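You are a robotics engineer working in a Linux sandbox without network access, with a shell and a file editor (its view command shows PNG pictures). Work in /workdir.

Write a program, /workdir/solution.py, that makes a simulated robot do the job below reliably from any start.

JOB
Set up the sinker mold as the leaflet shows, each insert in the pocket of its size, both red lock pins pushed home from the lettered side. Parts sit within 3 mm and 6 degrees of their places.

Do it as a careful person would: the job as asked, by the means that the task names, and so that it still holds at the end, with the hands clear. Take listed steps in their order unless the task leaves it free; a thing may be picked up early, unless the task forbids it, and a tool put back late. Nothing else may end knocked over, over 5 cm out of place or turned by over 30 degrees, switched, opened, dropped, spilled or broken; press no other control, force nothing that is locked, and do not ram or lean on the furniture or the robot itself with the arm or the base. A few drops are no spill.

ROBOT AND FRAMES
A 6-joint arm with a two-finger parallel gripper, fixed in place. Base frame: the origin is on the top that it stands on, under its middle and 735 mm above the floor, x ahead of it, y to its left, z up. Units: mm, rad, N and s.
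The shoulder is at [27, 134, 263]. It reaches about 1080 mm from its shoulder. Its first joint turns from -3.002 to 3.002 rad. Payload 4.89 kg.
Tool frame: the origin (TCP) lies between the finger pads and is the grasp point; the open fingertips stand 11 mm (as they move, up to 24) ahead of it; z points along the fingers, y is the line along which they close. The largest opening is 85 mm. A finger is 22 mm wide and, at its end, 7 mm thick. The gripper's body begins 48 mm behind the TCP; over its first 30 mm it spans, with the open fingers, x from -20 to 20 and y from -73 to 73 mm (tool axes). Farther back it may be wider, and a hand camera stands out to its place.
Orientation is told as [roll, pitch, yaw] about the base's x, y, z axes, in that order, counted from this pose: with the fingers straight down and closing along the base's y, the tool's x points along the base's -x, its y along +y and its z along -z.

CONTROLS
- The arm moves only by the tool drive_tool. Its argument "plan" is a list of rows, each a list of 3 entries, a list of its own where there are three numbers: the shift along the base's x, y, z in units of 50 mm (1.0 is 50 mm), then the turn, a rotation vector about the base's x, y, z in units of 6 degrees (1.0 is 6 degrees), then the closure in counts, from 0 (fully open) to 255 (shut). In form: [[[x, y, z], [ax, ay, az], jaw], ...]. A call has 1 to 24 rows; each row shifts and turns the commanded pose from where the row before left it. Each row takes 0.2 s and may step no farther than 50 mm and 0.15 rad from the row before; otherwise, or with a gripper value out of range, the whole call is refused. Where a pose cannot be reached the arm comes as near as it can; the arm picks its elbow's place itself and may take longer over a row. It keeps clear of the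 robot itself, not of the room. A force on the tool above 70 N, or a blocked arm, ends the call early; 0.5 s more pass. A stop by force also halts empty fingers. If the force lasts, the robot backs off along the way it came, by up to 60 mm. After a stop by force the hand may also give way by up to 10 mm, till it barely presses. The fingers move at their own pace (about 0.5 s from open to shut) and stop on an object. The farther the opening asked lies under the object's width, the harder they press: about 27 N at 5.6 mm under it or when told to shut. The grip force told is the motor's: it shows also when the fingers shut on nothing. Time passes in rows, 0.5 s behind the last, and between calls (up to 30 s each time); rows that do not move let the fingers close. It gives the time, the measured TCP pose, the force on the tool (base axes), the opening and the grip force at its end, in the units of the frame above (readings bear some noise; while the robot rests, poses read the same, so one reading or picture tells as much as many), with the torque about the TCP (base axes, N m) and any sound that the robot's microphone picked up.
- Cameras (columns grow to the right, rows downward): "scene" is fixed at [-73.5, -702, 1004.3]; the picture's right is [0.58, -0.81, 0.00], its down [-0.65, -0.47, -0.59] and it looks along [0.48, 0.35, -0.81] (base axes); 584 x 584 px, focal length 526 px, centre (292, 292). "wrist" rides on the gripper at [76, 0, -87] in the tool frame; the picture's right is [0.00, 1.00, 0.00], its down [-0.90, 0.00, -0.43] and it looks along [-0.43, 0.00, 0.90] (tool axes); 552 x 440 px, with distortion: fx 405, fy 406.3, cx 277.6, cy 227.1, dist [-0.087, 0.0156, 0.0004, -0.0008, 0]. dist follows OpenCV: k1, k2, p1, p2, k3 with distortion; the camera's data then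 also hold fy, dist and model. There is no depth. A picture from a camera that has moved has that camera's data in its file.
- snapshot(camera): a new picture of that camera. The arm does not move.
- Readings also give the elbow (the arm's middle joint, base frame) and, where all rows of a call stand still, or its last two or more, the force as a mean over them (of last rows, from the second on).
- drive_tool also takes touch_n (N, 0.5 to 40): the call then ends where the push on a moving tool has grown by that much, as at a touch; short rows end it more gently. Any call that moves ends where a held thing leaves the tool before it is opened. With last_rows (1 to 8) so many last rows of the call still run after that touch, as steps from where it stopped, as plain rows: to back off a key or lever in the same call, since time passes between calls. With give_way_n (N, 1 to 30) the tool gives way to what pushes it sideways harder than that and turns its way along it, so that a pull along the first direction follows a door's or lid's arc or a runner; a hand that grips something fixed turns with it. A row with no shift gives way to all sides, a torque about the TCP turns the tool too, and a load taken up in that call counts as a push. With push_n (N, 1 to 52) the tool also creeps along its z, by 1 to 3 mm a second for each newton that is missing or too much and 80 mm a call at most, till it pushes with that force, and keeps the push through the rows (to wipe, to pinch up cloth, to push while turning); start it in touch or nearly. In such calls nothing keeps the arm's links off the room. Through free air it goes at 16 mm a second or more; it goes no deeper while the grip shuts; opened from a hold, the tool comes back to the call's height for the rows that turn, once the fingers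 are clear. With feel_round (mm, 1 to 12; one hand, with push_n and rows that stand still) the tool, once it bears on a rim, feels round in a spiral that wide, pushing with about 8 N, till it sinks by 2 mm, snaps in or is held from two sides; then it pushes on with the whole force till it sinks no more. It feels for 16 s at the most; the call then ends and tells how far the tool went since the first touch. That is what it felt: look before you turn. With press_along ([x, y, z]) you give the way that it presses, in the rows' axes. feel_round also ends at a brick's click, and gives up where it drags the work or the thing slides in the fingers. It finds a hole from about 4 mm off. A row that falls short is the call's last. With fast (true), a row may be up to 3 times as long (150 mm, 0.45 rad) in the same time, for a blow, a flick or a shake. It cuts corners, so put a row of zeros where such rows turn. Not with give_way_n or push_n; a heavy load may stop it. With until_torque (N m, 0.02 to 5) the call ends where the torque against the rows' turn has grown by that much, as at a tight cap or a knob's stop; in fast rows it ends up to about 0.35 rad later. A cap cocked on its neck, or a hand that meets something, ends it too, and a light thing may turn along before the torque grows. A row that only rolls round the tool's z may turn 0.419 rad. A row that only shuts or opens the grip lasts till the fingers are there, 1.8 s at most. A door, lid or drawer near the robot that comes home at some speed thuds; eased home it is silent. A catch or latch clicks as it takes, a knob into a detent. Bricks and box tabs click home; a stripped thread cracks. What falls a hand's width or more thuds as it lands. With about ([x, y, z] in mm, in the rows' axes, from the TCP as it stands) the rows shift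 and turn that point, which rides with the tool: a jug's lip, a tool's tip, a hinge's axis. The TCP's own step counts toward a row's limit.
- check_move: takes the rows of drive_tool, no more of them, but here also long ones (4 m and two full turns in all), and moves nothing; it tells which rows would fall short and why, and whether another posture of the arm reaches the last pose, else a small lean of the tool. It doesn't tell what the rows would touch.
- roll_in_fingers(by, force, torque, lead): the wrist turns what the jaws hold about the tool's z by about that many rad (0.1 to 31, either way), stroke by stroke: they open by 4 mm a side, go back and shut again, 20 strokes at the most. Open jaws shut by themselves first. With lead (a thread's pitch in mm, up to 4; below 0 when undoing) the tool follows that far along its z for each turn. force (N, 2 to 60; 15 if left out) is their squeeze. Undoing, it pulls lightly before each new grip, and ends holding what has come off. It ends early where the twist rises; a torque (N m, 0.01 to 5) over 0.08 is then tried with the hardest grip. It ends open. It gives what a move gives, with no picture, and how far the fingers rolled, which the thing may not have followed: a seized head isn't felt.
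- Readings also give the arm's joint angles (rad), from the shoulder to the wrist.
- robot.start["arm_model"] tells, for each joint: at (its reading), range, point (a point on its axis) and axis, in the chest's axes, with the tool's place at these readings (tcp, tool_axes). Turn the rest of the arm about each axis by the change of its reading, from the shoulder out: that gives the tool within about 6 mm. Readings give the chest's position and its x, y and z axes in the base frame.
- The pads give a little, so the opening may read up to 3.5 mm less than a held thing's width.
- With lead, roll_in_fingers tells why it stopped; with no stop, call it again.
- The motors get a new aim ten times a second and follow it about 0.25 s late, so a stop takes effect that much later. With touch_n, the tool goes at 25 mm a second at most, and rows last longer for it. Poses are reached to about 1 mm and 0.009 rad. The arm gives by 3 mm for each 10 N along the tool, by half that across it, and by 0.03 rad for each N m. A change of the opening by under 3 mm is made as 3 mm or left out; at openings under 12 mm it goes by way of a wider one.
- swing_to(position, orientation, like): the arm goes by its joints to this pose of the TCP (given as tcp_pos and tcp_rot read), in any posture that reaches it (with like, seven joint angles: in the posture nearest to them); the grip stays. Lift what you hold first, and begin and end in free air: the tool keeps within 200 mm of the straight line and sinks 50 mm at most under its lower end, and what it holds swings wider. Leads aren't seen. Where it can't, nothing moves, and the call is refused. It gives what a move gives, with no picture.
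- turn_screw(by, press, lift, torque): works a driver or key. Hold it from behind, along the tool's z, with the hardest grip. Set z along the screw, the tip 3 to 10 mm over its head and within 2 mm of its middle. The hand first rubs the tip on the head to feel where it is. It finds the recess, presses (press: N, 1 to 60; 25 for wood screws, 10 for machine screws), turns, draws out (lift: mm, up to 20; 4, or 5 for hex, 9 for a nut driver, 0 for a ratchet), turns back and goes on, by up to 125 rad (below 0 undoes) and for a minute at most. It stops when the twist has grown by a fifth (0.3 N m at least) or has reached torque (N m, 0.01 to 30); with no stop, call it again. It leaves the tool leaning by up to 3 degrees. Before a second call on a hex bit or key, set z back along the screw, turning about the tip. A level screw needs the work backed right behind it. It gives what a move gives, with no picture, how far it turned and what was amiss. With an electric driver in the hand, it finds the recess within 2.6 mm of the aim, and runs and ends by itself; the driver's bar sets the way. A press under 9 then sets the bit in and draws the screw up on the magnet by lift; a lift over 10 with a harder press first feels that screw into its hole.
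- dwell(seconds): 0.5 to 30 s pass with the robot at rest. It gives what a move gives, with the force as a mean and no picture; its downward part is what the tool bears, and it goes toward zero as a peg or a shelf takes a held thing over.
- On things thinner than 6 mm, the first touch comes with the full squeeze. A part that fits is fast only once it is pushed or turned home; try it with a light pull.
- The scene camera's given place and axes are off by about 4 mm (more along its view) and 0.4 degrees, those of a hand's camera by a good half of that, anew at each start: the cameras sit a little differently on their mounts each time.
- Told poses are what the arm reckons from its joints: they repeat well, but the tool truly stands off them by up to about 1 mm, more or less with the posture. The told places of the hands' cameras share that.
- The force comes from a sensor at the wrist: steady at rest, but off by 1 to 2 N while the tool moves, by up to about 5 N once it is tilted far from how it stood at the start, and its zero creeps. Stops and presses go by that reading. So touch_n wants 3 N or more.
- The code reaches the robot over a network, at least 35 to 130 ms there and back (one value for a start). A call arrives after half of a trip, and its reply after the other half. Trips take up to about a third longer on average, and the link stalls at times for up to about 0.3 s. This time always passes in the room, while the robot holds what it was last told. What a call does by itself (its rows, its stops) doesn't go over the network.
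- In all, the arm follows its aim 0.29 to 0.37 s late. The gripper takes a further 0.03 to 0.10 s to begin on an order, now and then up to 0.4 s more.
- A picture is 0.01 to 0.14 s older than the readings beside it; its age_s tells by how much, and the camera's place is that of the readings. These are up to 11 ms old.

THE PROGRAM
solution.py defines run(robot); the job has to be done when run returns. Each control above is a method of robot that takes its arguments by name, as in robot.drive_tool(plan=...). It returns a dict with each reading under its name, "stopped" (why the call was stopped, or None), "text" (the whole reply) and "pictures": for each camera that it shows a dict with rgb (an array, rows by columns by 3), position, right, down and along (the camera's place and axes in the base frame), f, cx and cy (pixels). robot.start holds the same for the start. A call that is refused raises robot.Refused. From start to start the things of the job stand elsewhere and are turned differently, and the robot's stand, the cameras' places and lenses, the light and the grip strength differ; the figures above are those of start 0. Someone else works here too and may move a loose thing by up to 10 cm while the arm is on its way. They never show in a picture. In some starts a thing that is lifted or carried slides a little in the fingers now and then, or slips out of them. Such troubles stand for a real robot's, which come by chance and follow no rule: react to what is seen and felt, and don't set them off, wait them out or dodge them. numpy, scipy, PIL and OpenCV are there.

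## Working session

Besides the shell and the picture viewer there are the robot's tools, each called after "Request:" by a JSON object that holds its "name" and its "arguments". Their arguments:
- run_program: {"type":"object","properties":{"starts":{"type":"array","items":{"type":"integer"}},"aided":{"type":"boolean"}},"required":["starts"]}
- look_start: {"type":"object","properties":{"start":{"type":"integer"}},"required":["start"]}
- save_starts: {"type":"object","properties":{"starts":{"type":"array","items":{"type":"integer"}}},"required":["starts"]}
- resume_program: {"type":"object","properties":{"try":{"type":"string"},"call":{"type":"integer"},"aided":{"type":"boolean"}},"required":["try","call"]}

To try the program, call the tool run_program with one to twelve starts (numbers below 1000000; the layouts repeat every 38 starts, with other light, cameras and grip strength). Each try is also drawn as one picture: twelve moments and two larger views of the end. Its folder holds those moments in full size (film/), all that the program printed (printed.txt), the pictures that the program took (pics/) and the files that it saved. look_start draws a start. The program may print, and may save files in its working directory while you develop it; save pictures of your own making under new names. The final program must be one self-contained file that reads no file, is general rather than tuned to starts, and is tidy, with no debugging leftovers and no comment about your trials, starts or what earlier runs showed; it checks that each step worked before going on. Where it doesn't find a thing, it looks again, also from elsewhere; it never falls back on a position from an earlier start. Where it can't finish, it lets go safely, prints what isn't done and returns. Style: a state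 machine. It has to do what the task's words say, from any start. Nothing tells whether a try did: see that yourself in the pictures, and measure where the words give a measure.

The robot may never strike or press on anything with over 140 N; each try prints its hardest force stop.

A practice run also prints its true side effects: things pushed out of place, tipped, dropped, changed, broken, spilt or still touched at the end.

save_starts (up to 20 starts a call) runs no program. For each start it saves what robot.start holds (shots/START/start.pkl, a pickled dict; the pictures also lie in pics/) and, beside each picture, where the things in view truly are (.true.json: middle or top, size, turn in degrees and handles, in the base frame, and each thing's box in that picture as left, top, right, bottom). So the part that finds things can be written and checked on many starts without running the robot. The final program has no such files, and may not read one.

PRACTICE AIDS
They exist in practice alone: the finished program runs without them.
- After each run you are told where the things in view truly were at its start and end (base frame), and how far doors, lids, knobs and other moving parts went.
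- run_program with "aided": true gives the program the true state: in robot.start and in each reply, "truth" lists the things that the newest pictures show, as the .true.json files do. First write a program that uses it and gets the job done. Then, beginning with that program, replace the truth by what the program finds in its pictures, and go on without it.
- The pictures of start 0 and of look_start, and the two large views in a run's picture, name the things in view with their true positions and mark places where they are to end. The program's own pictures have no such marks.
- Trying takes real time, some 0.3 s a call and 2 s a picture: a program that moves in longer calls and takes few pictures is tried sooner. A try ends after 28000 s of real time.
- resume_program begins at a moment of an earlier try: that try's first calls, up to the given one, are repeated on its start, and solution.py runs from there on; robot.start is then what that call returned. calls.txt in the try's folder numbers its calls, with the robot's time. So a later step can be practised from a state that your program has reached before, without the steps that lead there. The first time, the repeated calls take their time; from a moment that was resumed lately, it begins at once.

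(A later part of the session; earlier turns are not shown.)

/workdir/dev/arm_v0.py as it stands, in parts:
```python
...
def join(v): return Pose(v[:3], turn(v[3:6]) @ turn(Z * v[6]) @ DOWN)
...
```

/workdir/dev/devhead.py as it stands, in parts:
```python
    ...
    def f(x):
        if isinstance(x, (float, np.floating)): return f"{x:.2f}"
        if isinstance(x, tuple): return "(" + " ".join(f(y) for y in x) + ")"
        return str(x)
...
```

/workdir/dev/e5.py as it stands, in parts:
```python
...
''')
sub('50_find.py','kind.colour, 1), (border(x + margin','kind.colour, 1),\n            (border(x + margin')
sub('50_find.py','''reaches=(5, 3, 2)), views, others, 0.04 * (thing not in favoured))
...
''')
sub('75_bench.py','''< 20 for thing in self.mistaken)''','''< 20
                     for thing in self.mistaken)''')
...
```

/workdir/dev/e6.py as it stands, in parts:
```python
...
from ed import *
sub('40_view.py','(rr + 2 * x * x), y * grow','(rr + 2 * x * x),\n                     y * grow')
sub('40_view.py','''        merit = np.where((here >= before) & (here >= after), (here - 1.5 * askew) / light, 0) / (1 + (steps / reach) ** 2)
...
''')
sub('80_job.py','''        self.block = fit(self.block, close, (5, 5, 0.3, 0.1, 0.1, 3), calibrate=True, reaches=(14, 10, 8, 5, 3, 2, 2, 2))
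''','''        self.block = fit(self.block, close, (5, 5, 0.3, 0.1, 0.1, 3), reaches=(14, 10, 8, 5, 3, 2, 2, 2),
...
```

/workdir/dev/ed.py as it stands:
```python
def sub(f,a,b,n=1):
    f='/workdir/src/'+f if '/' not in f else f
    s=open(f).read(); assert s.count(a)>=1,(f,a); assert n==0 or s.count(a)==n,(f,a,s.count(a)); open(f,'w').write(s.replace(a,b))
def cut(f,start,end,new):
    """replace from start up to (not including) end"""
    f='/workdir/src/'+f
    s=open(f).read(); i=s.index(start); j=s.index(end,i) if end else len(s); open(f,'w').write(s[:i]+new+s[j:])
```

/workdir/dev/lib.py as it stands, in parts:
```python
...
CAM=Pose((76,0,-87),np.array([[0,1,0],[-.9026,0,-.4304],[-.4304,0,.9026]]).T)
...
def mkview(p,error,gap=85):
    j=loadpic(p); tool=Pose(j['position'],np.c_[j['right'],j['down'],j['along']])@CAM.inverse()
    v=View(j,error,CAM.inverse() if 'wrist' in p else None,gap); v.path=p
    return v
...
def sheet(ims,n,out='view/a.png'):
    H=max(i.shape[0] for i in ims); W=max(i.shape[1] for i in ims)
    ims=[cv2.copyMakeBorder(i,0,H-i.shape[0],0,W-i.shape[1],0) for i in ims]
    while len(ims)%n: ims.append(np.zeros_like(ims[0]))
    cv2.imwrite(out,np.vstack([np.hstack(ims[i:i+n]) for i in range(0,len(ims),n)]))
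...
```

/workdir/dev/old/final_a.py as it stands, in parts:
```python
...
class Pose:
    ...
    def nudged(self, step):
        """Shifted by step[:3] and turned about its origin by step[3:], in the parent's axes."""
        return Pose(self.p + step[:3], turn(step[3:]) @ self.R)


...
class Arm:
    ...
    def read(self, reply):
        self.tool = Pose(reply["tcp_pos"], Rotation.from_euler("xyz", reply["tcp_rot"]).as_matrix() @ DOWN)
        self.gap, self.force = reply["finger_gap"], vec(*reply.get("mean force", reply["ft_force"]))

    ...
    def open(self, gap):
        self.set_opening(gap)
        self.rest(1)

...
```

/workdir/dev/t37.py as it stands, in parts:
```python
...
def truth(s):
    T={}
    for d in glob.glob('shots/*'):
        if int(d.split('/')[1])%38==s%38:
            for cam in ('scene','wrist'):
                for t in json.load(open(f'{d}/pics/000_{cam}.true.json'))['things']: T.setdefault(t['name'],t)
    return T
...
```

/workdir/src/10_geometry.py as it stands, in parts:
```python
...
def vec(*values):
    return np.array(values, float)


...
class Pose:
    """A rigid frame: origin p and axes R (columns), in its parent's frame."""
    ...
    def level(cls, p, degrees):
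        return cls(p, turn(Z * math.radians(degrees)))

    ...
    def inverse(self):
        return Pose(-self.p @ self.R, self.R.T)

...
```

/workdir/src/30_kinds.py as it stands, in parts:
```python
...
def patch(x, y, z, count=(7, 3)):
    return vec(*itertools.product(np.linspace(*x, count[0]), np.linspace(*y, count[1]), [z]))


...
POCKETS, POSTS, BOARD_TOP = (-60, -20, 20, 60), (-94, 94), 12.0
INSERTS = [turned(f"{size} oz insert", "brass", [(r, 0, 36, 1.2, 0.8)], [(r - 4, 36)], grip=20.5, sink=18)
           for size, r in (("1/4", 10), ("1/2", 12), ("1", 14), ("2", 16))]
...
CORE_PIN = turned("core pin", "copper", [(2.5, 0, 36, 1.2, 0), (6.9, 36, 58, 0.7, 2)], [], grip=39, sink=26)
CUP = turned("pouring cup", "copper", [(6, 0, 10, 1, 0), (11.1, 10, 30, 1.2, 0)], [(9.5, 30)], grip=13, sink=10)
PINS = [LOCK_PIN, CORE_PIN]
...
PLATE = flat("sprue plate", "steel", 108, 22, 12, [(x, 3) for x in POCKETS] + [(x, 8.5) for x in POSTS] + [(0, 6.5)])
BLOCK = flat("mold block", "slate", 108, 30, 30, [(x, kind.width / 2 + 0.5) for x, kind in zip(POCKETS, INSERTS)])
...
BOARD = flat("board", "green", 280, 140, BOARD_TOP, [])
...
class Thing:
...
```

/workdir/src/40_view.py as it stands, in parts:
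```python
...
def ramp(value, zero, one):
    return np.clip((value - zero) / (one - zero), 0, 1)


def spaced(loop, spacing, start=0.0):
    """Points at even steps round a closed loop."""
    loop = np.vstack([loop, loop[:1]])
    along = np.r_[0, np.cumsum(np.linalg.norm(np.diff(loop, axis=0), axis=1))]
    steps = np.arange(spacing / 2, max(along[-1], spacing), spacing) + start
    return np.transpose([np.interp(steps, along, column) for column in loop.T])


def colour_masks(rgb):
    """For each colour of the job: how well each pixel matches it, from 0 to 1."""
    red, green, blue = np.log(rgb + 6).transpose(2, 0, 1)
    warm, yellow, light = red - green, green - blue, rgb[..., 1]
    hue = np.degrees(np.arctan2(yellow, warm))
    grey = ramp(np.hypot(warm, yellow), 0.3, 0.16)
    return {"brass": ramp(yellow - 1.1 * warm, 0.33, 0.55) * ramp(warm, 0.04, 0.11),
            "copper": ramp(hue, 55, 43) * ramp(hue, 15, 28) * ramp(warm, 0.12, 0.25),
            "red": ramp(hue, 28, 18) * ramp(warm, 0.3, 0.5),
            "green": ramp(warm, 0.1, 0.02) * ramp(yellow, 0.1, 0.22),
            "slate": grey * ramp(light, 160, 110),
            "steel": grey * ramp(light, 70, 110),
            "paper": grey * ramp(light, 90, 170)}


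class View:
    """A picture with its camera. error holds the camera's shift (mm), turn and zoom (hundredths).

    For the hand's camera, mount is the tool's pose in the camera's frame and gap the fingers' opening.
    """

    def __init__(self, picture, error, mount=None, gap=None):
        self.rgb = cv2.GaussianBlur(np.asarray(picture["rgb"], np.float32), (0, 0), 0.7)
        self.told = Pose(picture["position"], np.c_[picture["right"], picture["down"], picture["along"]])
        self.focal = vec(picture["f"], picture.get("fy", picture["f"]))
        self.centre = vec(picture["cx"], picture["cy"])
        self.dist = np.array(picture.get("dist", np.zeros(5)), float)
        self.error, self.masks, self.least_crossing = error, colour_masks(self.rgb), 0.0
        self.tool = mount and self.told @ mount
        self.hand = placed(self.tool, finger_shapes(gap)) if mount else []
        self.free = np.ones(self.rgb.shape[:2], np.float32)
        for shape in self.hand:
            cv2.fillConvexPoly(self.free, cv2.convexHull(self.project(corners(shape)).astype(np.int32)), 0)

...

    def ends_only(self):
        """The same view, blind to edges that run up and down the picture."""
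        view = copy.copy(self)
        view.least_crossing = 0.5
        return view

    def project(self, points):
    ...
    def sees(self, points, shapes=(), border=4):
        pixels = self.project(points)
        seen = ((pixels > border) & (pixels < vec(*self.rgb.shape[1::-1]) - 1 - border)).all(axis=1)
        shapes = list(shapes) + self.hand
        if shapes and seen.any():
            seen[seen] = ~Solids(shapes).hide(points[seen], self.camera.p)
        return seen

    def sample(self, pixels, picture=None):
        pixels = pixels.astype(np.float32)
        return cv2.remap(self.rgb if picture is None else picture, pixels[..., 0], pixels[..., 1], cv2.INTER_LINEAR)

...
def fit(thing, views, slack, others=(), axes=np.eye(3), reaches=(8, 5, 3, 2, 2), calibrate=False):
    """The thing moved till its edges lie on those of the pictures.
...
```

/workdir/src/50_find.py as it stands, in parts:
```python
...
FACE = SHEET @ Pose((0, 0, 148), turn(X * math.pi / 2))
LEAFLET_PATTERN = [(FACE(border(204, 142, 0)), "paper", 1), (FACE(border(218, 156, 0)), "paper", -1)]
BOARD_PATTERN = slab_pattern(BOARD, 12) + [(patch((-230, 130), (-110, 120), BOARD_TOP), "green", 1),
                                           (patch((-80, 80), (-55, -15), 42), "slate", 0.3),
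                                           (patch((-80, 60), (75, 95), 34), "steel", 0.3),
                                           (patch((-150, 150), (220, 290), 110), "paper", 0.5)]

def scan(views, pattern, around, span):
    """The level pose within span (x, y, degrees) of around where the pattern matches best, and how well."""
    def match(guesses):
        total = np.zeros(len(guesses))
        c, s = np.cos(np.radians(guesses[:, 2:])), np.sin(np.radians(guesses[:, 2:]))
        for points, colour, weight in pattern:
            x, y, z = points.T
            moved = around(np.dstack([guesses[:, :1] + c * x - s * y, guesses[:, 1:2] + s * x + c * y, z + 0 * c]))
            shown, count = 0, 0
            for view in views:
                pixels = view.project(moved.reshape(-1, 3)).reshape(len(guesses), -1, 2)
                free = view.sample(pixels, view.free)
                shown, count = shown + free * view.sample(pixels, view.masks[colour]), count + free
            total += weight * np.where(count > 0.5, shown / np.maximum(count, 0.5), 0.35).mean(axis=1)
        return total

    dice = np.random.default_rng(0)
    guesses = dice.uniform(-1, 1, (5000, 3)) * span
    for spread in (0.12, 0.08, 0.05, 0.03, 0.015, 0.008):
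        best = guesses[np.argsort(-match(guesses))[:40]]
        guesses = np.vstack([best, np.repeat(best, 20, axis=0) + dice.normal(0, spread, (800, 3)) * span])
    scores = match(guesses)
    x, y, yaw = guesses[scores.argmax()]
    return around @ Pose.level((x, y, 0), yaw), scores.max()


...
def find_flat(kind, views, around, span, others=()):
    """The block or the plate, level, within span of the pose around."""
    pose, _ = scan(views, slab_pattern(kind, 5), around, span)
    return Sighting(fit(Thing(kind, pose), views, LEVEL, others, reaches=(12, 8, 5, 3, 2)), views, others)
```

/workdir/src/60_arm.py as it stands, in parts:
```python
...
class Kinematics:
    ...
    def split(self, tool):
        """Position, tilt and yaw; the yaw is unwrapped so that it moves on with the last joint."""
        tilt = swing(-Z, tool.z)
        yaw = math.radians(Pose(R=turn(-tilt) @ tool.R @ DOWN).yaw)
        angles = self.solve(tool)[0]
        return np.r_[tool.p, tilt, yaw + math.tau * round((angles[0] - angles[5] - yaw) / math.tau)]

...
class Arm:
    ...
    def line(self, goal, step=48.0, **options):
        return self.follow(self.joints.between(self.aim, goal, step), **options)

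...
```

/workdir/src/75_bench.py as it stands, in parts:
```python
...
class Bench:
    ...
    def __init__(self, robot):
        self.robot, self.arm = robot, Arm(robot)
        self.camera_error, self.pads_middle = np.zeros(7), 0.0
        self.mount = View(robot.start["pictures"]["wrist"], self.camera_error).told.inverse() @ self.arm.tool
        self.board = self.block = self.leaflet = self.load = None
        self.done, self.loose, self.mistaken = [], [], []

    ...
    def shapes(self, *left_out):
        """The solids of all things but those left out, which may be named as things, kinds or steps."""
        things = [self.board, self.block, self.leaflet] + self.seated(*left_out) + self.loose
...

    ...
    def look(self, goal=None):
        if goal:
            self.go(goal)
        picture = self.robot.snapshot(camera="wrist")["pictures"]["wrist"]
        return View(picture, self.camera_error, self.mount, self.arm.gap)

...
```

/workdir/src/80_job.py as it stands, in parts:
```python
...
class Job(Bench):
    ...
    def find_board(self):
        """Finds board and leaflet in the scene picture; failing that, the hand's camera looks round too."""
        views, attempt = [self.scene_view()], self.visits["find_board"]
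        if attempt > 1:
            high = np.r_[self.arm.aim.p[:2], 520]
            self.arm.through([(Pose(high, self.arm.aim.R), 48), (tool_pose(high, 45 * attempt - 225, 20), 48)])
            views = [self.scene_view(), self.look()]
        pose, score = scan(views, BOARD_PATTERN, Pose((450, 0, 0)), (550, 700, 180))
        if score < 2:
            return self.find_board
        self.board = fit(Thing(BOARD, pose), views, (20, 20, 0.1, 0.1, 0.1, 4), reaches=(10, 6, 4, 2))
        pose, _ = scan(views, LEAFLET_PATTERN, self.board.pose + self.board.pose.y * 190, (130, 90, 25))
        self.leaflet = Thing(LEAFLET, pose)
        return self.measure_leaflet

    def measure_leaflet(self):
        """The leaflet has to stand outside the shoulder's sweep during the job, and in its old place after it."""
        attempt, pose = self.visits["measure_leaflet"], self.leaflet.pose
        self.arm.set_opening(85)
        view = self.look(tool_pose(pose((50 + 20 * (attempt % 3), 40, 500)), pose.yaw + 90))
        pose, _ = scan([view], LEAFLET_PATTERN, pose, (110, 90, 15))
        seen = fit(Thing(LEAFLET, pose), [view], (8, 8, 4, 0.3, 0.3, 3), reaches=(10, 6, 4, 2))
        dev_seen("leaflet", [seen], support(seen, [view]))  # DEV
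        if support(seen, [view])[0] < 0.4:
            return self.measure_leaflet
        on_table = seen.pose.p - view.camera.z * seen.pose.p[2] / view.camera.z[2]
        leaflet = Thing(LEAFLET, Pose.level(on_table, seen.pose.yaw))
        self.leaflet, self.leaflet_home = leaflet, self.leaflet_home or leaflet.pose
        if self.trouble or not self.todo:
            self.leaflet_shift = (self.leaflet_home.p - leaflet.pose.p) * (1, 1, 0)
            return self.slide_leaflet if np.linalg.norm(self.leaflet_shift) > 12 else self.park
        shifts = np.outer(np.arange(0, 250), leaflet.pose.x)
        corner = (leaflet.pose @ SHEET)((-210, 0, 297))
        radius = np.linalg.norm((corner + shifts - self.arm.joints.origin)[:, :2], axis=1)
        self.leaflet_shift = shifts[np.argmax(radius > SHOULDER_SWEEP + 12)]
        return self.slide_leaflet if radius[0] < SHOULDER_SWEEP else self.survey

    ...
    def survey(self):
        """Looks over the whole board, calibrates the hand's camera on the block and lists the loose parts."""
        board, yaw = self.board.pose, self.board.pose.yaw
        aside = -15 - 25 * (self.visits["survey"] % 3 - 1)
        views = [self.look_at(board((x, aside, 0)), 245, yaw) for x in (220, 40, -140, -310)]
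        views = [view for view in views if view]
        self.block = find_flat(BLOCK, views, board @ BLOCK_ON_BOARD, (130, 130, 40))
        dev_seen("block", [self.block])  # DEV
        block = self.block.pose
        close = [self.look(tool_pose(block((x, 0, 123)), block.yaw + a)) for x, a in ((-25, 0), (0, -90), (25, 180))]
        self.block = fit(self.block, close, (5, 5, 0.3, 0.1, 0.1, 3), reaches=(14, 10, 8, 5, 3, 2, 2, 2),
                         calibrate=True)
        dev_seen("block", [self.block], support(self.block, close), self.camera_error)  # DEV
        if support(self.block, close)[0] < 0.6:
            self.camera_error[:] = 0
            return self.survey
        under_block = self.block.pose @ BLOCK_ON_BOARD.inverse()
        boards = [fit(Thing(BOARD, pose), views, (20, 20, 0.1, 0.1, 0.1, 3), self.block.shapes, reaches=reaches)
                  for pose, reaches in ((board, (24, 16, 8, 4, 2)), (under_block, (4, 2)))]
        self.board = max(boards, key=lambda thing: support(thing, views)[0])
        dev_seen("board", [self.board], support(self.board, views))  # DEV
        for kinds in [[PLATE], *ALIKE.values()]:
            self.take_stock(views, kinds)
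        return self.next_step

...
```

```bash
cd /workdir; cat > dev/e7.py <<'E'
import sys; sys.path.insert(0,'dev')
from ed import *
sub('40_view.py','''    For the hand's camera, mount is the tool's pose in the camera's frame and gap the fingers' opening.
    """

    def __init__(self, picture, error, mount=None, gap=None):''','''    gains even out the light's colour and strength before colours are told apart.
    For the hand's camera, mount is the tool's pose in the camera's frame and gap the fingers' opening.
    """

    def __init__(self, picture, error, gains=1.0, mount=None, gap=None):''')
sub('40_view.py','colour_masks(self.rgb), 0.0','colour_masks(self.rgb * gains), 0.0')
sub('40_view.py','''    def ends_only(self):''','''    def tinted(self, gains):
        """The same view under other gains."""
        view = copy.copy(self)
        view.masks = colour_masks(self.rgb * gains)
        return view

    def ends_only(self):''')
sub('40_view.py','ramp(light, 70, 110)','ramp(light, 50, 90)')
sub('50_find.py','''def scan(views,''','''# Places of known colour, with the colour that they have in plain light; and guesses at gains till they are found.
BOARD_CHART = patch((-260, 260), (-120, 120), BOARD_TOP, (40, 20)), vec(98, 103, 68)
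LEAFLET_CHART = FACE(patch((-190, 190), (-130, 130), 0, (30, 20))), vec(170, 170, 168)
CASTS = vec((1, 1, 1), (1.12, 1, 0.95), (0.89, 1, 1.05))


def balance(views, thing, chart):
    """The gains that make a thing's colour chart look as in plain light."""
    points, colour = thing.pose(chart[0]), chart[1]
    shown = np.vstack([view.sample(view.project(points)[None])[0][view.sees(points)] for view in views])
    return colour / (np.median(shown, axis=0) + 1) if len(shown) > 40 else 1.0


def scan(views,''')
sub('75_bench.py','''        self.camera_error, self.pads_middle = np.zeros(7), 0.0''','''        self.camera_error, self.gains, self.pads_middle = np.zeros(7), 1.0, 0.0''')
sub('75_bench.py','View(picture, self.camera_error, self.mount, self.arm.gap)','View(picture, self.camera_error, self.gains, self.mount, self.arm.gap)')
sub('80_job.py','''        pose, score = scan(views, BOARD_PATTERN, Pose((450, 0, 0)), (550, 700, 180))
''','''        scans = [scan([view.tinted(cast) for view in views], BOARD_PATTERN, Pose((450, 0, 0)), (550, 700, 180))
                 for cast in CASTS]
        pose, score = max(scans, key=lambda found: found[1])
''')
sub('80_job.py','''        pose, _ = scan(views, LEAFLET_PATTERN, self.board.pose''','''        views = [view.tinted(balance([view], self.board, BOARD_CHART)) for view in views]
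        pose, _ = scan(views, LEAFLET_PATTERN, self.board.pose''')
sub('80_job.py','''        pose, _ = scan([view], LEAFLET_PATTERN, pose, (110, 90, 15))''','''        pose, _ = scan([view.tinted(balance([view], self.leaflet, LEAFLET_CHART))], LEAFLET_PATTERN, pose, (110, 90, 15))''')
sub('80_job.py','''        views = [view for view in views if view]
        self.block = find_flat(BLOCK''','''        self.gains = balance(list(filter(None, views)), self.board, BOARD_CHART)
        views = [view.tinted(self.gains) for view in views if view]
        self.block = find_flat(BLOCK''')
sub('/workdir/dev/lib.py',"v=View(j,error,CAM.inverse()","v=View(j,error,1.0,CAM.inverse()")
E
python dev/e7.py
cat > dev/t38.py <<'E'
# scene: board + leaflet under real and synthetic casts
import sys; sys.path.insert(0,'dev')
from lib import *
from t37 import truth
ids=[int(d.split('/')[1]) for d in glob.glob('shots/*')]; ids.sort(); part=int(sys.argv[1])
for s in ids[part::2]:
    T=truth(s); pl=T['sprue plate']; B=Pose.level([*pl['centre'][:2],0],pl['yaw'])@Pose((10,-85,0))
    lf=T.get('mold leaflet'); L=Pose.level([*lf['centre'][:2],0],lf['yaw'])@Pose((0,-96.5,0)) if lf else None
    out=[]
    rng=np.random.default_rng(s)
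    for g in (np.ones(3), np.exp([rng.choice([-.15,.15]),0,rng.uniform(-.1,.1)])*rng.choice([.75,1.2])):
        v=mkview(f'shots/{s}/pics/000_scene.png',np.zeros(7)); v.rgb=np.minimum(v.rgb*g,255).astype(np.float32)
        t0=time.process_time()
        scans=[scan([v.tinted(c)],BOARD_PATTERN,Pose((450,0,0)),(550,700,180)) for c in CASTS]
        pose,score=max(scans,key=lambda f:f[1])
        board=fit(Thing(BOARD,pose),[v],(20,20,.1,.1,.1,4),reaches=(10,6,4,2))
        w=v.tinted(balance([v],board,BOARD_CHART))
        lp,ls=scan([w],LEAFLET_PATTERN,board.pose+board.pose.y*190,(130,90,25))
        e=np.linalg.norm(board.pose.p-B.p); le=np.linalg.norm(lp.p-L.p) if L else -1
        out.append(f"{[round(float(x[1]),1) for x in scans]} e{e:.0f} y{(board.pose.yaw-B.yaw+180)%360-180:.0f} leaf {ls:.2f} e{le:.0f}"+(' <<<<' if e>20 or le>30 or score<2.1 else ''))
    print(s,' | '.join(out),round(time.process_time()-t0,1),flush=True)
E
(OMP_NUM_THREADS=1 python dev/t38.py 0 > dev/a.txt 2>&1 &  OMP_NUM_THREADS=1 python dev/t38.py 1 > dev/b.txt 2>&1; wait); head -12 dev/a.txt; echo; grep -h '<<<<' dev/a.txt dev/b.txt; cat dev/a.txt dev/b.txt | wc -l
```

```text
0 [2.9, 2.6, 2.3] e10 y-0 leaf 0.78 e10 | [1.9, 0.9, 2.9] e10 y-0 leaf 0.78 e10 0.8
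2 [2.8, 2.0, 2.2] e6 y0 leaf 0.73 e11 | [1.2, 0.9, 2.6] e6 y0 leaf 0.72 e11 0.8
4 [2.9, 2.4, 2.1] e22 y-0 leaf 0.80 e28 <<<< | [1.6, 0.9, 2.9] e23 y-0 leaf 0.80 e28 <<<< 0.8
6 [2.8, 1.7, 2.3] e12 y-0 leaf 0.92 e12 | [2.1, 2.9, 1.7] e11 y-0 leaf 0.92 e16 0.8
8 [2.9, 1.2, 2.7] e6 y-0 leaf 0.84 e9 | [0.9, 0.9, 2.5] e7 y-0 leaf 0.84 e9 0.8
10 [2.9, 2.3, 2.3] e11 y-0 leaf 0.65 e8 | [1.3, 0.9, 2.9] e11 y-0 leaf 0.65 e8 0.8
12 [2.9, 1.6, 2.3] e12 y-0 leaf 0.70 e16 | [0.9, 0.9, 2.1] e12 y-0 leaf 0.69 e16 <<<< 0.8
14 [2.8, 2.3, 2.1] e5 y-0 leaf 0.85 e5 | [1.9, 2.7, 1.7] e5 y-0 leaf 0.86 e5 0.8
16 [2.9, 1.0, 2.8] e4 y-0 leaf 0.83 e7 | [1.1, 0.9, 2.5] e4 y-0 leaf 0.82 e7 0.8
18 [2.9, 1.5, 2.7] e3 y-0 leaf 0.76 e6 | [1.0, 0.9, 2.6] e3 y-0 leaf 0.76 e7 0.8
20 [3.0, 2.0, 2.4] e3 y0 leaf 0.67 e4 | [1.1, 0.9, 2.7] e3 y0 leaf 0.66 e4 0.8
22 [2.9, 2.1, 2.2] e2 y-0 leaf 0.72 e10 | [1.2, 0.9, 2.6] e2 y-0 leaf 0.72 e10 0.8

4 [2.9, 2.4, 2.1] e22 y-0 leaf 0.80 e28 <<<< | [1.6, 0.9, 2.9] e23 y-0 leaf 0.80 e28 <<<< 0.8
12 [2.9, 1.6, 2.3] e12 y-0 leaf 0.70 e16 | [0.9, 0.9, 2.1] e12 y-0 leaf 0.69 e16 <<<< 0.8
2011 [2.5, 1.0, 2.6] e15 y0 leaf 0.78 e21 | [1.1, 0.9, 2.1] e15 y0 leaf 0.75 e19 <<<< 0.8
2033 [2.5, 1.0, 2.4] e11 y-0 leaf 0.66 e-1 | [0.9, 0.9, 2.0] e11 y-0 leaf 0.65 e-1 <<<< 0.8
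19 [2.7, 1.6, 2.1] e12 y-0 leaf 0.59 e-1 | [1.0, 0.9, 1.9] e12 y-0 leaf 0.59 e-1 <<<< 0.8
100
```

```bash
cd /workdir; python - <<'E'
import sys; sys.path.insert(0,'dev')
from ed import *
sub('50_find.py','CASTS = vec((1, 1, 1), (1.12, 1, 0.95), (0.89, 1, 1.05))','CASTS = np.exp(np.outer((0, 0.1, -0.1, 0.2, -0.2), (1, 0, -0.4)))')
E
cat > dev/replay.py <<'E'
"""Replays a run's first pictures (to the end of the survey). usage: replay.py old|new [gain r g b] runs..."""
import sys,glob,json,pickle,cv2,numpy as np,math,re
from scipy.spatial.transform import Rotation
def load(which):
    G={}; src=open('/workdir/dev/old/final_a.py').read() if which=='old' else ''.join(l for f in sorted(glob.glob('/workdir/src/*.py')) for l in open(f) if not l.rstrip().endswith('# DEV'))
    exec(compile(src,which,'exec'),G); return G
def pic(p,g=1):
    j=json.load(open(p[:-4]+'.json')); j['rgb']=np.clip(cv2.imread(p)[:,:,::-1]*(g if 'wrist' in p else 1),0,255).astype(np.uint8); return j
class R:
    class Refused(Exception): pass
    def __init__(r,run,G,g):
        s=int(run.split('start')[1]); r.G=G; r.g=g
        r.start=pickle.load(open(f'shots/{s%38}/start.pkl','rb'))
        r.P=[p for p in sorted(glob.glob(run+'/pics/*.png')) if '/000_' not in p]
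        r.tool=G['Pose'](r.start['tcp_pos'],Rotation.from_euler('xyz',r.start['tcp_rot']).as_matrix()@G['DOWN'])
        r.dev='log.txt' in ' '.join(glob.glob(run+'/*'))
    def snapshot(r,camera): return dict(pictures={camera:pic(r.P.pop(0),r.g)})
    def drive_tool(r,plan,**k):
        for sh,ro,jaw in plan: r.tool=r.tool.nudged(np.r_[np.array(sh)*50,np.array(ro)*math.radians(6)])
        if jaw==255 and r.dev: r.P.pop(0)
        return dict(tcp_pos=r.tool.p,tcp_rot=Rotation.from_matrix(r.tool.R@r.G['DOWN']).as_euler('xyz'),finger_gap=max(85.2-jaw/3,2),ft_force=[0,0,0],stopped=None,text='')
def upto(run,G,g=1):
    r=R(run,G,g); j=G['Job'](r); st=j.find_board; n=0
    while st.__name__!='next_step' and n<9:
        j.visits[st.__name__]+=1; st=st(); n+=1
    return j,r,n
if __name__=='__main__':
    np.set_printoptions(precision=2,suppress=True,linewidth=200)
    G=load(sys.argv[1]); a=sys.argv[2:]; g=1
    if a[0]=='gain': g=np.array(a[1:4],float); a=a[4:]
    for run in a:
        j,r,n=upto(run,G,g)
        short=lambda k:{'sprue plate':'PL','lock pin':'L','core pin':'C','pouring cup':'CUP'}.get(k.name,k.name.split()[0])
        print(run[9:],n,getattr(j,'gains',''),' '.join(f"{short(t.kind)}:{t.score:.2f}" for t in sorted(j.loose,key=lambda t:(t.kind.name,-t.score))),flush=True)
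E
RUNS="$(ls -d runs/027* runs/025*)"; (OMP_NUM_THREADS=1 python dev/replay.py old $RUNS > dev/a.txt 2>&1 &  OMP_NUM_THREADS=1 python dev/replay.py new $RUNS > dev/b.txt 2>&1; wait); paste -d'\n' dev/a.txt dev/b.txt
```

```text
start111 5  1:0.88 1/2:0.86 1/4:0.83 2:0.86 L:0.72 L:0.46 CUP:0.86 PL:0.91
start111 5 [0.9  0.92 0.8 ] 1:0.87 1/2:0.84 1/4:0.82 2:0.86 L:0.72 L:0.48 CUP:0.59 PL:0.91
start80 5  1:0.82 1/4:0.78 1/4:0.61 2:0.87 L:0.71 CUP:0.69 CUP:0.57 PL:0.95
start80 5 [1.08 1.14 1.01] 1:0.83 1/2:0.58 1/4:0.77 2:0.88 L:0.71 CUP:0.69 CUP:0.52 PL:0.95
start82 5  1:0.83 1/2:0.83 1/4:0.83 1/4:0.49 2:0.88 L:0.73 CUP:0.79 CUP:0.72 PL:0.91
start82 5 [1.08 1.17 1.07] 1:0.83 1/2:0.83 1/4:0.83 1/4:0.46 2:0.88 L:0.73 CUP:0.80 CUP:0.58 PL:0.91
start85 9  
start85 9 1.0 
start88 8  1/2:0.81 1/4:0.85 1/4:0.50 1/4:0.45
start88 8 [0.88 0.93 0.75] 1:0.53 1/2:0.81 1/4:0.85 1/4:0.49 1/4:0.45 PL:0.54
start93 5  1:0.80 1/2:0.83 1/4:0.63 2:0.89 L:0.74 L:0.67 CUP:0.74 PL:0.92
start93 5 [1.05 1.04 0.92] 1:0.81 1/2:0.83 1/4:0.64 2:0.89 L:0.74 L:0.64 CUP:0.75 PL:0.91
start1001 5  1:0.83 1/2:0.91 1/4:0.92 2:0.90 C:0.93 C:0.93 C:0.91 C:0.89 L:0.74 L:0.70 CUP:0.78 PL:0.92
start1001 5 [1.03 1.09 1.06] 1:0.82 1/2:0.92 1/4:0.92 2:0.90 C:0.91 C:0.89 C:0.79 C:0.65 L:0.75 L:0.70 CUP:0.78 PL:0.91
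start1002 5  1:0.87 1/2:0.90 1/4:0.87 2:0.80 C:0.91 C:0.91 C:0.89 C:0.84 L:0.69 L:0.67 CUP:0.69 PL:0.89
start1002 5 [1.04 1.03 0.94] 1:0.87 1/2:0.90 1/4:0.87 2:0.80 C:0.91 C:0.86 C:0.84 C:0.48 L:0.70 L:0.67 CUP:0.70 PL:0.89
start1003 5  1:0.84 1/2:0.80 1/4:0.89 2:0.91 C:0.93 C:0.92 C:0.92 C:0.89 L:0.74 L:0.71 CUP:0.81
start1003 5 [1.35 1.44 1.45] 1:0.84 1/2:0.79 1/4:0.89 2:0.91 C:0.93 C:0.92 C:0.88 C:0.65 L:0.74 L:0.71 CUP:0.72 PL:0.94
start1004 5  1:0.87 1/2:0.91 1/4:0.91 2:0.83 C:0.92 C:0.91 C:0.85 C:0.81 L:0.73 L:0.72 CUP:0.72 PL:0.95
start1004 5 [0.94 0.96 0.91] 1:0.87 1/2:0.91 1/4:0.91 2:0.84 C:0.53 L:0.73 L:0.71 CUP:0.67 PL:0.95
start1005 5  1:0.71 1/2:0.63 1/4:0.61 2:0.83 C:0.82 C:0.77 C:0.76 C:0.72 L:0.70 L:0.67 CUP:0.64 PL:0.72
start1005 5 [1.04 1.04 0.91] 1:0.70 1/2:0.66 1/4:0.63 2:0.82 L:0.69 L:0.67 CUP:0.63 PL:0.72
start1006 5  1:0.72 1/2:0.59 1/4:0.81 2:0.77 C:0.89 C:0.84 C:0.79 C:0.76 L:0.82 L:0.63 CUP:0.61 PL:0.75
start1006 5 [0.92 0.95 0.93] 1:0.72 1/2:0.58 1/4:0.80 2:0.76 C:0.78 C:0.55 C:0.55 C:0.51 L:0.81 L:0.63 CUP:0.61 PL:0.75
start1007 3  1:0.88 1/2:0.84 1/4:0.80 2:0.87 C:0.89 C:0.84 C:0.82 C:0.81 L:0.67 L:0.64 CUP:0.60 PL:0.86
start1007 3 [1.12 1.21 1.18] 1:0.87 1/2:0.83 1/4:0.81 2:0.87 C:0.84 C:0.82 C:0.80 C:0.77 L:0.67 L:0.63 CUP:0.67 PL:0.86
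start1008 4  1:0.85 1/2:0.92 1/4:0.85 2:0.80 C:0.93 C:0.90 C:0.88 C:0.86 L:0.76 L:0.69 CUP:0.87 PL:0.90
start1008 4 [0.97 1.   0.9 ] 1:0.86 1/2:0.91 1/4:0.86 2:0.79 C:0.70 C:0.49 C:0.47 L:0.75 L:0.69 CUP:0.72 PL:0.90
start1009 3  1:0.79 1/2:0.87 1/4:0.83 2:0.88 C:0.86 C:0.84 C:0.80 C:0.79 L:0.75 L:0.66 CUP:0.60 PL:0.78
start1009 3 [1.03 1.04 1.  ] 1:0.79 1/2:0.87 1/4:0.84 2:0.88 C:0.69 L:0.75 L:0.67 CUP:0.60 PL:0.78
start1010 3  1:0.74 1/2:0.89 1/4:0.94 2:0.87 C:0.84 C:0.75 C:0.73 C:0.69 L:0.67 L:0.64 CUP:0.74 PL:0.71
start1010 3 [0.91 0.94 0.88] 1:0.75 1/2:0.88 1/4:0.94 2:0.86 C:0.49 C:0.45 L:0.67 L:0.65 CUP:0.71 PL:0.71
start1011 3  1/2:0.80 1/4:0.80 1/4:0.71 2:0.86 C:0.92 C:0.88 C:0.83 C:0.80 L:0.72 L:0.71 CUP:0.73 PL:0.90
start1011 3 [1.07 1.11 1.07] 1/2:0.81 1/4:0.80 1/4:0.71 2:0.86 C:0.66 C:0.66 C:0.48 L:0.72 L:0.71 CUP:0.54 PL:0.90
start1012 3  1:0.84 1/2:0.82 1/4:0.84 2:0.70 C:0.91 C:0.87 C:0.86 C:0.79 L:0.71 L:0.62 CUP:0.72 PL:0.81
start1012 3 [0.93 0.95 0.89] 1:0.84 1/2:0.82 1/4:0.85 2:0.70 C:0.68 C:0.55 C:0.51 L:0.71 L:0.62 CUP:0.71 PL:0.82
```

```bash
cd /workdir; cat > dev/t39.py <<'E'
import sys; sys.path.insert(0,'dev')
import replay,pickle,glob,numpy as np,cv2
G=replay.load('old'); globals().update(G)
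np.set_printoptions(precision=2,suppress=True,linewidth=200)
out={}
for run in sorted(glob.glob('runs/027*')):
    j,r,n=replay.upto(run,G)
    P=[p for p in sorted(glob.glob(run+'/pics/*.png')) if '/000_' not in p]; k=len(P)-len(r.P)
    out[run]=dict(paths=P[k-7:k],rest=P[k:],err=j.camera_error,board=(j.board.pose.p,j.board.pose.R),block=(j.block.pose.p,j.block.pose.R),leaflet=(j.leaflet.pose.p,j.leaflet.pose.R),loose=[(t.kind.name,t.pose.p,t.pose.R) for t in j.loose])
pickle.dump(out,open('dev/survey.pkl','wb'))
E
OMP_NUM_THREADS=1 python dev/t39.py; cat > dev/t40.py <<'E'
import sys; sys.path.insert(0,'dev')
from lib import *
import pickle
S=pickle.load(open('dev/survey.pkl','rb')); K={k.name:k for k in INSERTS+PINS+[CUP,PLATE]}
def wy(c):
    L=np.log(c+6); return vec(L[0]-L[1],L[1]-L[2],c[1],np.degrees(np.arctan2(L[1]-L[2],L[0]-L[1])))
def inside(v,t,sc):
    hull=cv2.convexHull(v.project(t.pose(t.kind.clouds[-1])).astype(np.float32))[:,0]; rim=spaced(hull,cv2.arcLength(hull,True)/32); m=rim.mean(0)
    return v.sample((m+sc*(rim-m))[None])[0]
if __name__=='__main__':
  ims=[]
  for run,d in S.items():
    V=[mkview(p,d['err']) for p in d['paths'][:4]]; board=Thing(BOARD,Pose(*d['board'])); block=Thing(BLOCK,Pose(*d['block']))
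    L=[Thing(K[n],Pose(p,R)) for n,p,R in d['loose']]; plate=Thing(PLATE,board.pose@Pose((-10,85,22)))
    P=board.pose(BOARD_CHART[0]); sh=board.shapes[1:]+block.shapes+plate.shapes
    g0=np.median(np.vstack([v.sample(v.project(P)[None])[0][v.sees(P)] for v in V]),axis=0)
    g1=np.median(np.vstack([v.sample(v.project(P)[None])[0][v.sees(P,sh)] for v in V]),axis=0)
    gain=vec(98,103,68)/g1
    pins=[t for t in L if t.kind is CORE_PIN]; cup=[t for t in L if t.kind is CUP][0]
    pin=np.median(np.vstack([inside(V[0],t,.8) for t in pins]),axis=0)
    Q=board.pose(np.vstack([patch((165,250),(y-9,y+9),42,(12,2)) for y in (-75,-15)])); rack=np.median(V[0].sample(V[0].project(Q)[None])[0],axis=0)
    c=np.median(np.vstack([inside(v,cup,.8) for v in V if v.sees(cup.middle[None])[0]]),axis=0)
    print(run[-4:],'g0',wy(g0)[:3],'g1',wy(g1)[:3],'pin',wy(pin)[[0,3]],wy(pin*gain),'rack',wy(rack*gain),'cup',wy(c*gain))
    c=V[0].project(board.pose(vec(207,-45,50))[None])[0].astype(int); ims.append(cv2.resize(np.clip(V[0].rgb*gain*1.3,0,255)[max(c[1]-80,0):c[1]+80,max(c[0]-90,0):c[0]+90,::-1].astype(np.uint8),None,fx=1.5,fy=1.5))
  sheet(ims,6)
E
python dev/t40.py
```

```text
1001 g0 [ 0.    0.36 95.1 ] g1 [-0.02  0.42 98.65] pin [ 0.37 47.78] [ 0.35  0.39 42.89 47.72] rack [ 0.25  0.42 94.25 59.44] cup [ 0.68  0.72 29.96 46.48]
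1002 g0 [-0.07  0.29 98.28] g1 [ -0.09   0.36 102.38] pin [ 0.3  47.72] [ 0.34  0.36 44.02 46.21] rack [ 0.26  0.42 95.89 58.42] cup [ 0.72  0.61 34.26 40.19]
1003 g0 [ 0.02  0.38 68.25] g1 [-0.01  0.43 71.32] pin [ 0.39 47.64] [ 0.36  0.4  48.4  47.68] rack [  0.27   0.41 104.77  57.29] cup [ 0.64  0.75 59.49 49.25]
1004 g0 [ -0.02   0.34 105.39] g1 [ -0.04   0.39 108.24] pin [ 0.33 50.56] [ 0.31  0.39 49.95 51.03] rack [ 0.22  0.42 99.63 61.88] cup [ 0.48  0.65 56.3  53.76]
1005 g0 [-0.05  0.28 98.99] g1 [ -0.06   0.39 103.6 ] pin [ 0.3  54.28] [ 0.31  0.41 47.56 52.95] rack [ 0.24  0.37 95.76 56.64] cup [ 0.57  0.49 53.08 40.38]
1006 g0 [ -0.01   0.35 108.16] g1 [ -0.04   0.41 112.54] pin [ 0.31 53.55] [ 0.3   0.39 47.79 52.67] rack [ 0.23  0.39 94.57 59.24] cup [ 0.58  0.6  63.63 45.88]
1007 g0 [ 0.03  0.35 83.68] g1 [ 0.01  0.4  86.66] pin [ 0.39 44.25] [ 0.34  0.38 49.51 47.61] rack [  0.25   0.41 102.66  58.74] cup [ 0.57  0.61 62.13 47.26]
1008 g0 [ -0.01   0.3  101.05] g1 [ -0.04   0.35 105.38] pin [ 0.31 44.74] [ 0.31  0.34 49.73 47.91] rack [  0.22   0.39 101.48  60.53] cup [ 0.51  0.64 62.7  51.13]
1009 g0 [-0.02  0.35 97.79] g1 [ -0.05   0.41 101.51] pin [ 0.29 52.43] [ 0.29  0.36 51.29 50.7 ] rack [  0.23   0.4  104.72  60.76] cup [ 0.53  0.58 62.95 47.57]
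1010 g0 [ -0.01   0.32 107.36] g1 [ -0.03   0.4  111.59] pin [ 0.32 49.22] [ 0.3   0.35 53.6  49.77] rack [  0.22   0.36 101.86  58.53] cup [ 0.56  0.68 59.5  50.31]
1011 g0 [-0.01  0.35 91.25] g1 [-0.03  0.4  93.98] pin [ 0.33 51.63] [ 0.31  0.4  49.38 52.83] rack [  0.22   0.41 100.36  61.63] cup [ 0.49  0.78 50.56 58.02]
1012 g0 [ -0.02   0.32 105.76] g1 [ -0.04   0.37 109.6 ] pin [ 0.3  50.36] [ 0.29  0.38 55.6  52.33] rack [  0.22   0.42 112.8   62.31] cup [ 0.47  0.65 54.7  54.22]
```

View /workdir/view/a.png

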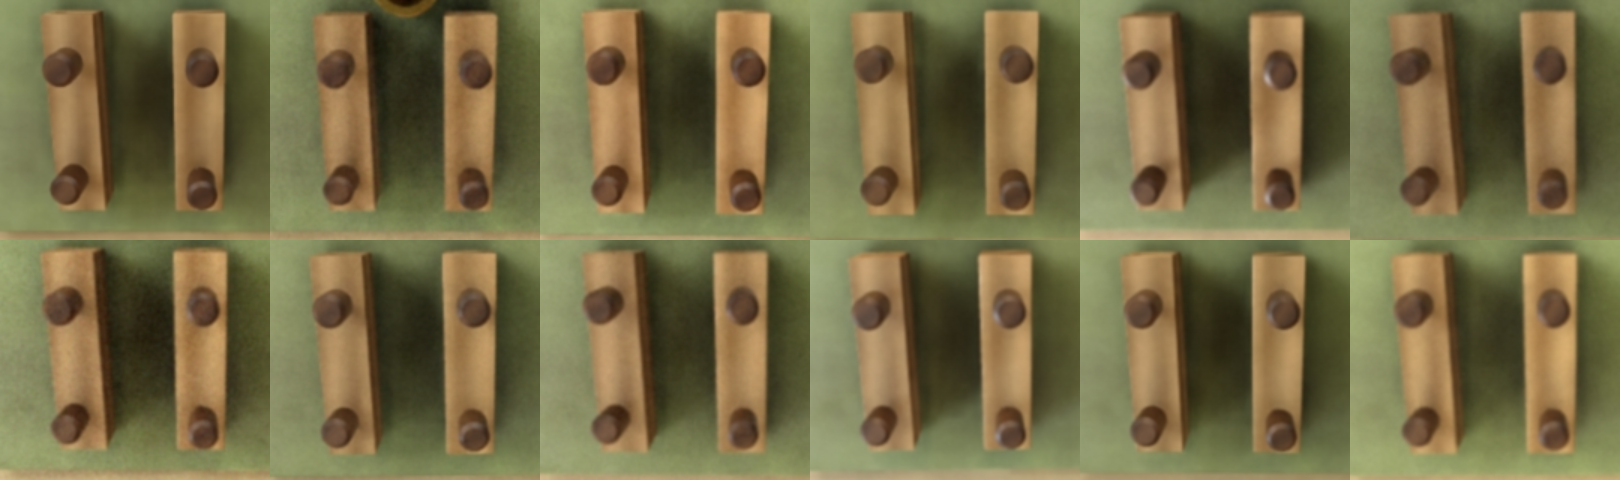

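```bash
cd /workdir; cat > dev/t41.py <<'E'
import sys; sys.path.insert(0,'dev')
from t40 import *
from t37 import truth
def wyA(c):
    L=np.log(c+6); return np.c_[L[:,0]-L[:,1],L[:,1]-L[:,2],c[:,1]]
cls={k:[] for k in ('pin','cup','rack','table','brass','red')}
for run,d in S.items():
    V=[mkview(p,d['err']) for p in d['paths'][:4]]; board=Thing(BOARD,Pose(*d['board'])); block=Thing(BLOCK,Pose(*d['block']))
    L=[Thing(K[n],Pose(p,R)) for n,p,R in d['loose']]; plate=Thing(PLATE,board.pose@Pose((-10,85,22)))
    P=board.pose(BOARD_CHART[0]); sh=board.shapes[1:]+block.shapes+plate.shapes
    gain=vec(98,103,68)/np.median(np.vstack([v.sample(v.project(P)[None])[0][v.sees(P,sh)] for v in V]),axis=0)
    for t in L:
        k={'core pin':'pin','pouring cup':'cup','lock pin':'red','sprue plate':None}.get(t.kind.name,'brass')
        for v in V:
            if k and v.sees(t.pose(t.kind.clouds[-1]),border=3).all(): cls[k].append(np.vstack([inside(v,t,s) for s in (.5,.8)])*gain)
    Q=board.pose(np.vstack([patch((165,250),(y-9,y+9),42,(12,2)) for y in (-75,-15)]))
    cls['rack'].append(V[0].sample(V[0].project(Q)[None])[0]*gain)
    Q=board.pose(patch((-250,250),(-230,-160),0,(20,3)))
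    cls['table']+=[v.sample(v.project(Q)[None])[0][v.sees(Q)]*gain for v in V]
im=np.full((700,1500,3),255,np.uint8)
col=dict(pin=(0,0,0),cup=(0,110,255),rack=(200,150,0),table=(0,180,0),brass=(0,200,200),red=(0,0,255))
for k,a in cls.items():
    A=wyA(np.vstack(a)); A=A[np.random.permutation(len(A))[:1500]]; h=np.degrees(np.arctan2(A[:,1],A[:,0]))
    print(k,len(a),'hue',np.percentile(h,[5,25,50,75,95]),'warm',np.percentile(A[:,0],[5,50,95]),'light',np.percentile(A[:,2],[5,50,95]))
    for (w,y,l),hh in zip(A,h):
        cv2.circle(im,(int(50+w*500),int(650-y*500)),1,col[k],-1); cv2.circle(im,(int(780+hh*7),int(690-l*4)),1,col[k],-1)
for a in (43,55,28): cv2.line(im,(50,650),(int(50+600*math.cos(math.radians(a))),int(650-600*math.sin(math.radians(a)))),(128,128,128)); cv2.line(im,(780+a*7,0),(780+a*7,700),(128,128,128))
cv2.imwrite('view/a.png',im)
H=[]
for s in range(38):
    T=truth(s); pl=T['sprue plate']; B=Pose.level([*pl['centre'][:2],0],pl['yaw'])@Pose((10,-85,0)); v=mkview(f'shots/{s}/pics/000_scene.png',np.zeros(7))
    g=np.median(v.sample(v.project(B(patch((-250,140),(-130,-85),12,(30,4))))[None])[0],axis=0)
    c=np.median(v.sample(v.project(B(patch((-150,250),(-220,-160),0,(20,3))))[None])[0],axis=0)*vec(98,103,68)/g
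    H.append(f"{s}:{wy(c)[0]:.2f}/{wy(c)[3]:.0f}/{c[1]:.0f}")
print(*H)
E
python dev/t41.py
```

```text
pin 96 hue [35.49 42.11 46.41 50.54 56.34] warm [0.19 0.33 0.46] light [27.84 46.35 76.4 ]
cup 16 hue [38.73 43.14 46.05 49.29 59.45] warm [0.36 0.56 0.86] light [ 24.5   53.44 118.95]
rack 12 hue [46.33 57.75 59.44 60.94 62.69] warm [0.2  0.24 0.3 ] light [ 56.88  99.55 117.18]
table 48 hue [61.29 63.69 65.84 68.45 72.31] warm [0.08 0.12 0.17] light [116.91 147.17 171.37]
brass 72 hue [41.46 68.59 73.45 77.02 81.67] warm [0.13 0.26 0.72] light [  6.03  59.26 124.74]
red 49 hue [ 6.54  8.95 11.17 14.85 19.93] warm [0.67 0.9  1.07] light [31.8  53.18 73.95]
0:0.16/64/129 1:0.07/78/125 2:0.13/67/124 3:0.13/68/122 4:0.08/77/131 5:0.12/68/123 6:0.14/67/120 7:0.15/65/123 8:0.13/69/128 9:0.13/69/129 10:0.15/64/122 11:0.13/68/125 12:0.07/78/127 13:0.13/69/134 14:0.13/70/128 15:0.14/68/122 16:0.12/70/120 17:0.13/69/124 18:0.15/66/123 19:0.10/72/125 20:0.15/66/123 21:0.13/67/136 22:0.15/67/117 23:0.13/68/130 24:0.16/65/127 25:0.14/68/121 26:0.07/80/123 27:0.13/69/131 28:0.15/64/127 29:0.14/65/131 30:0.13/69/132 31:0.12/71/123 32:0.13/67/123 33:0.14/64/130 34:0.10/74/123 35:0.11/71/121 36:0.13/68/125 37:0.13/69/127
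```

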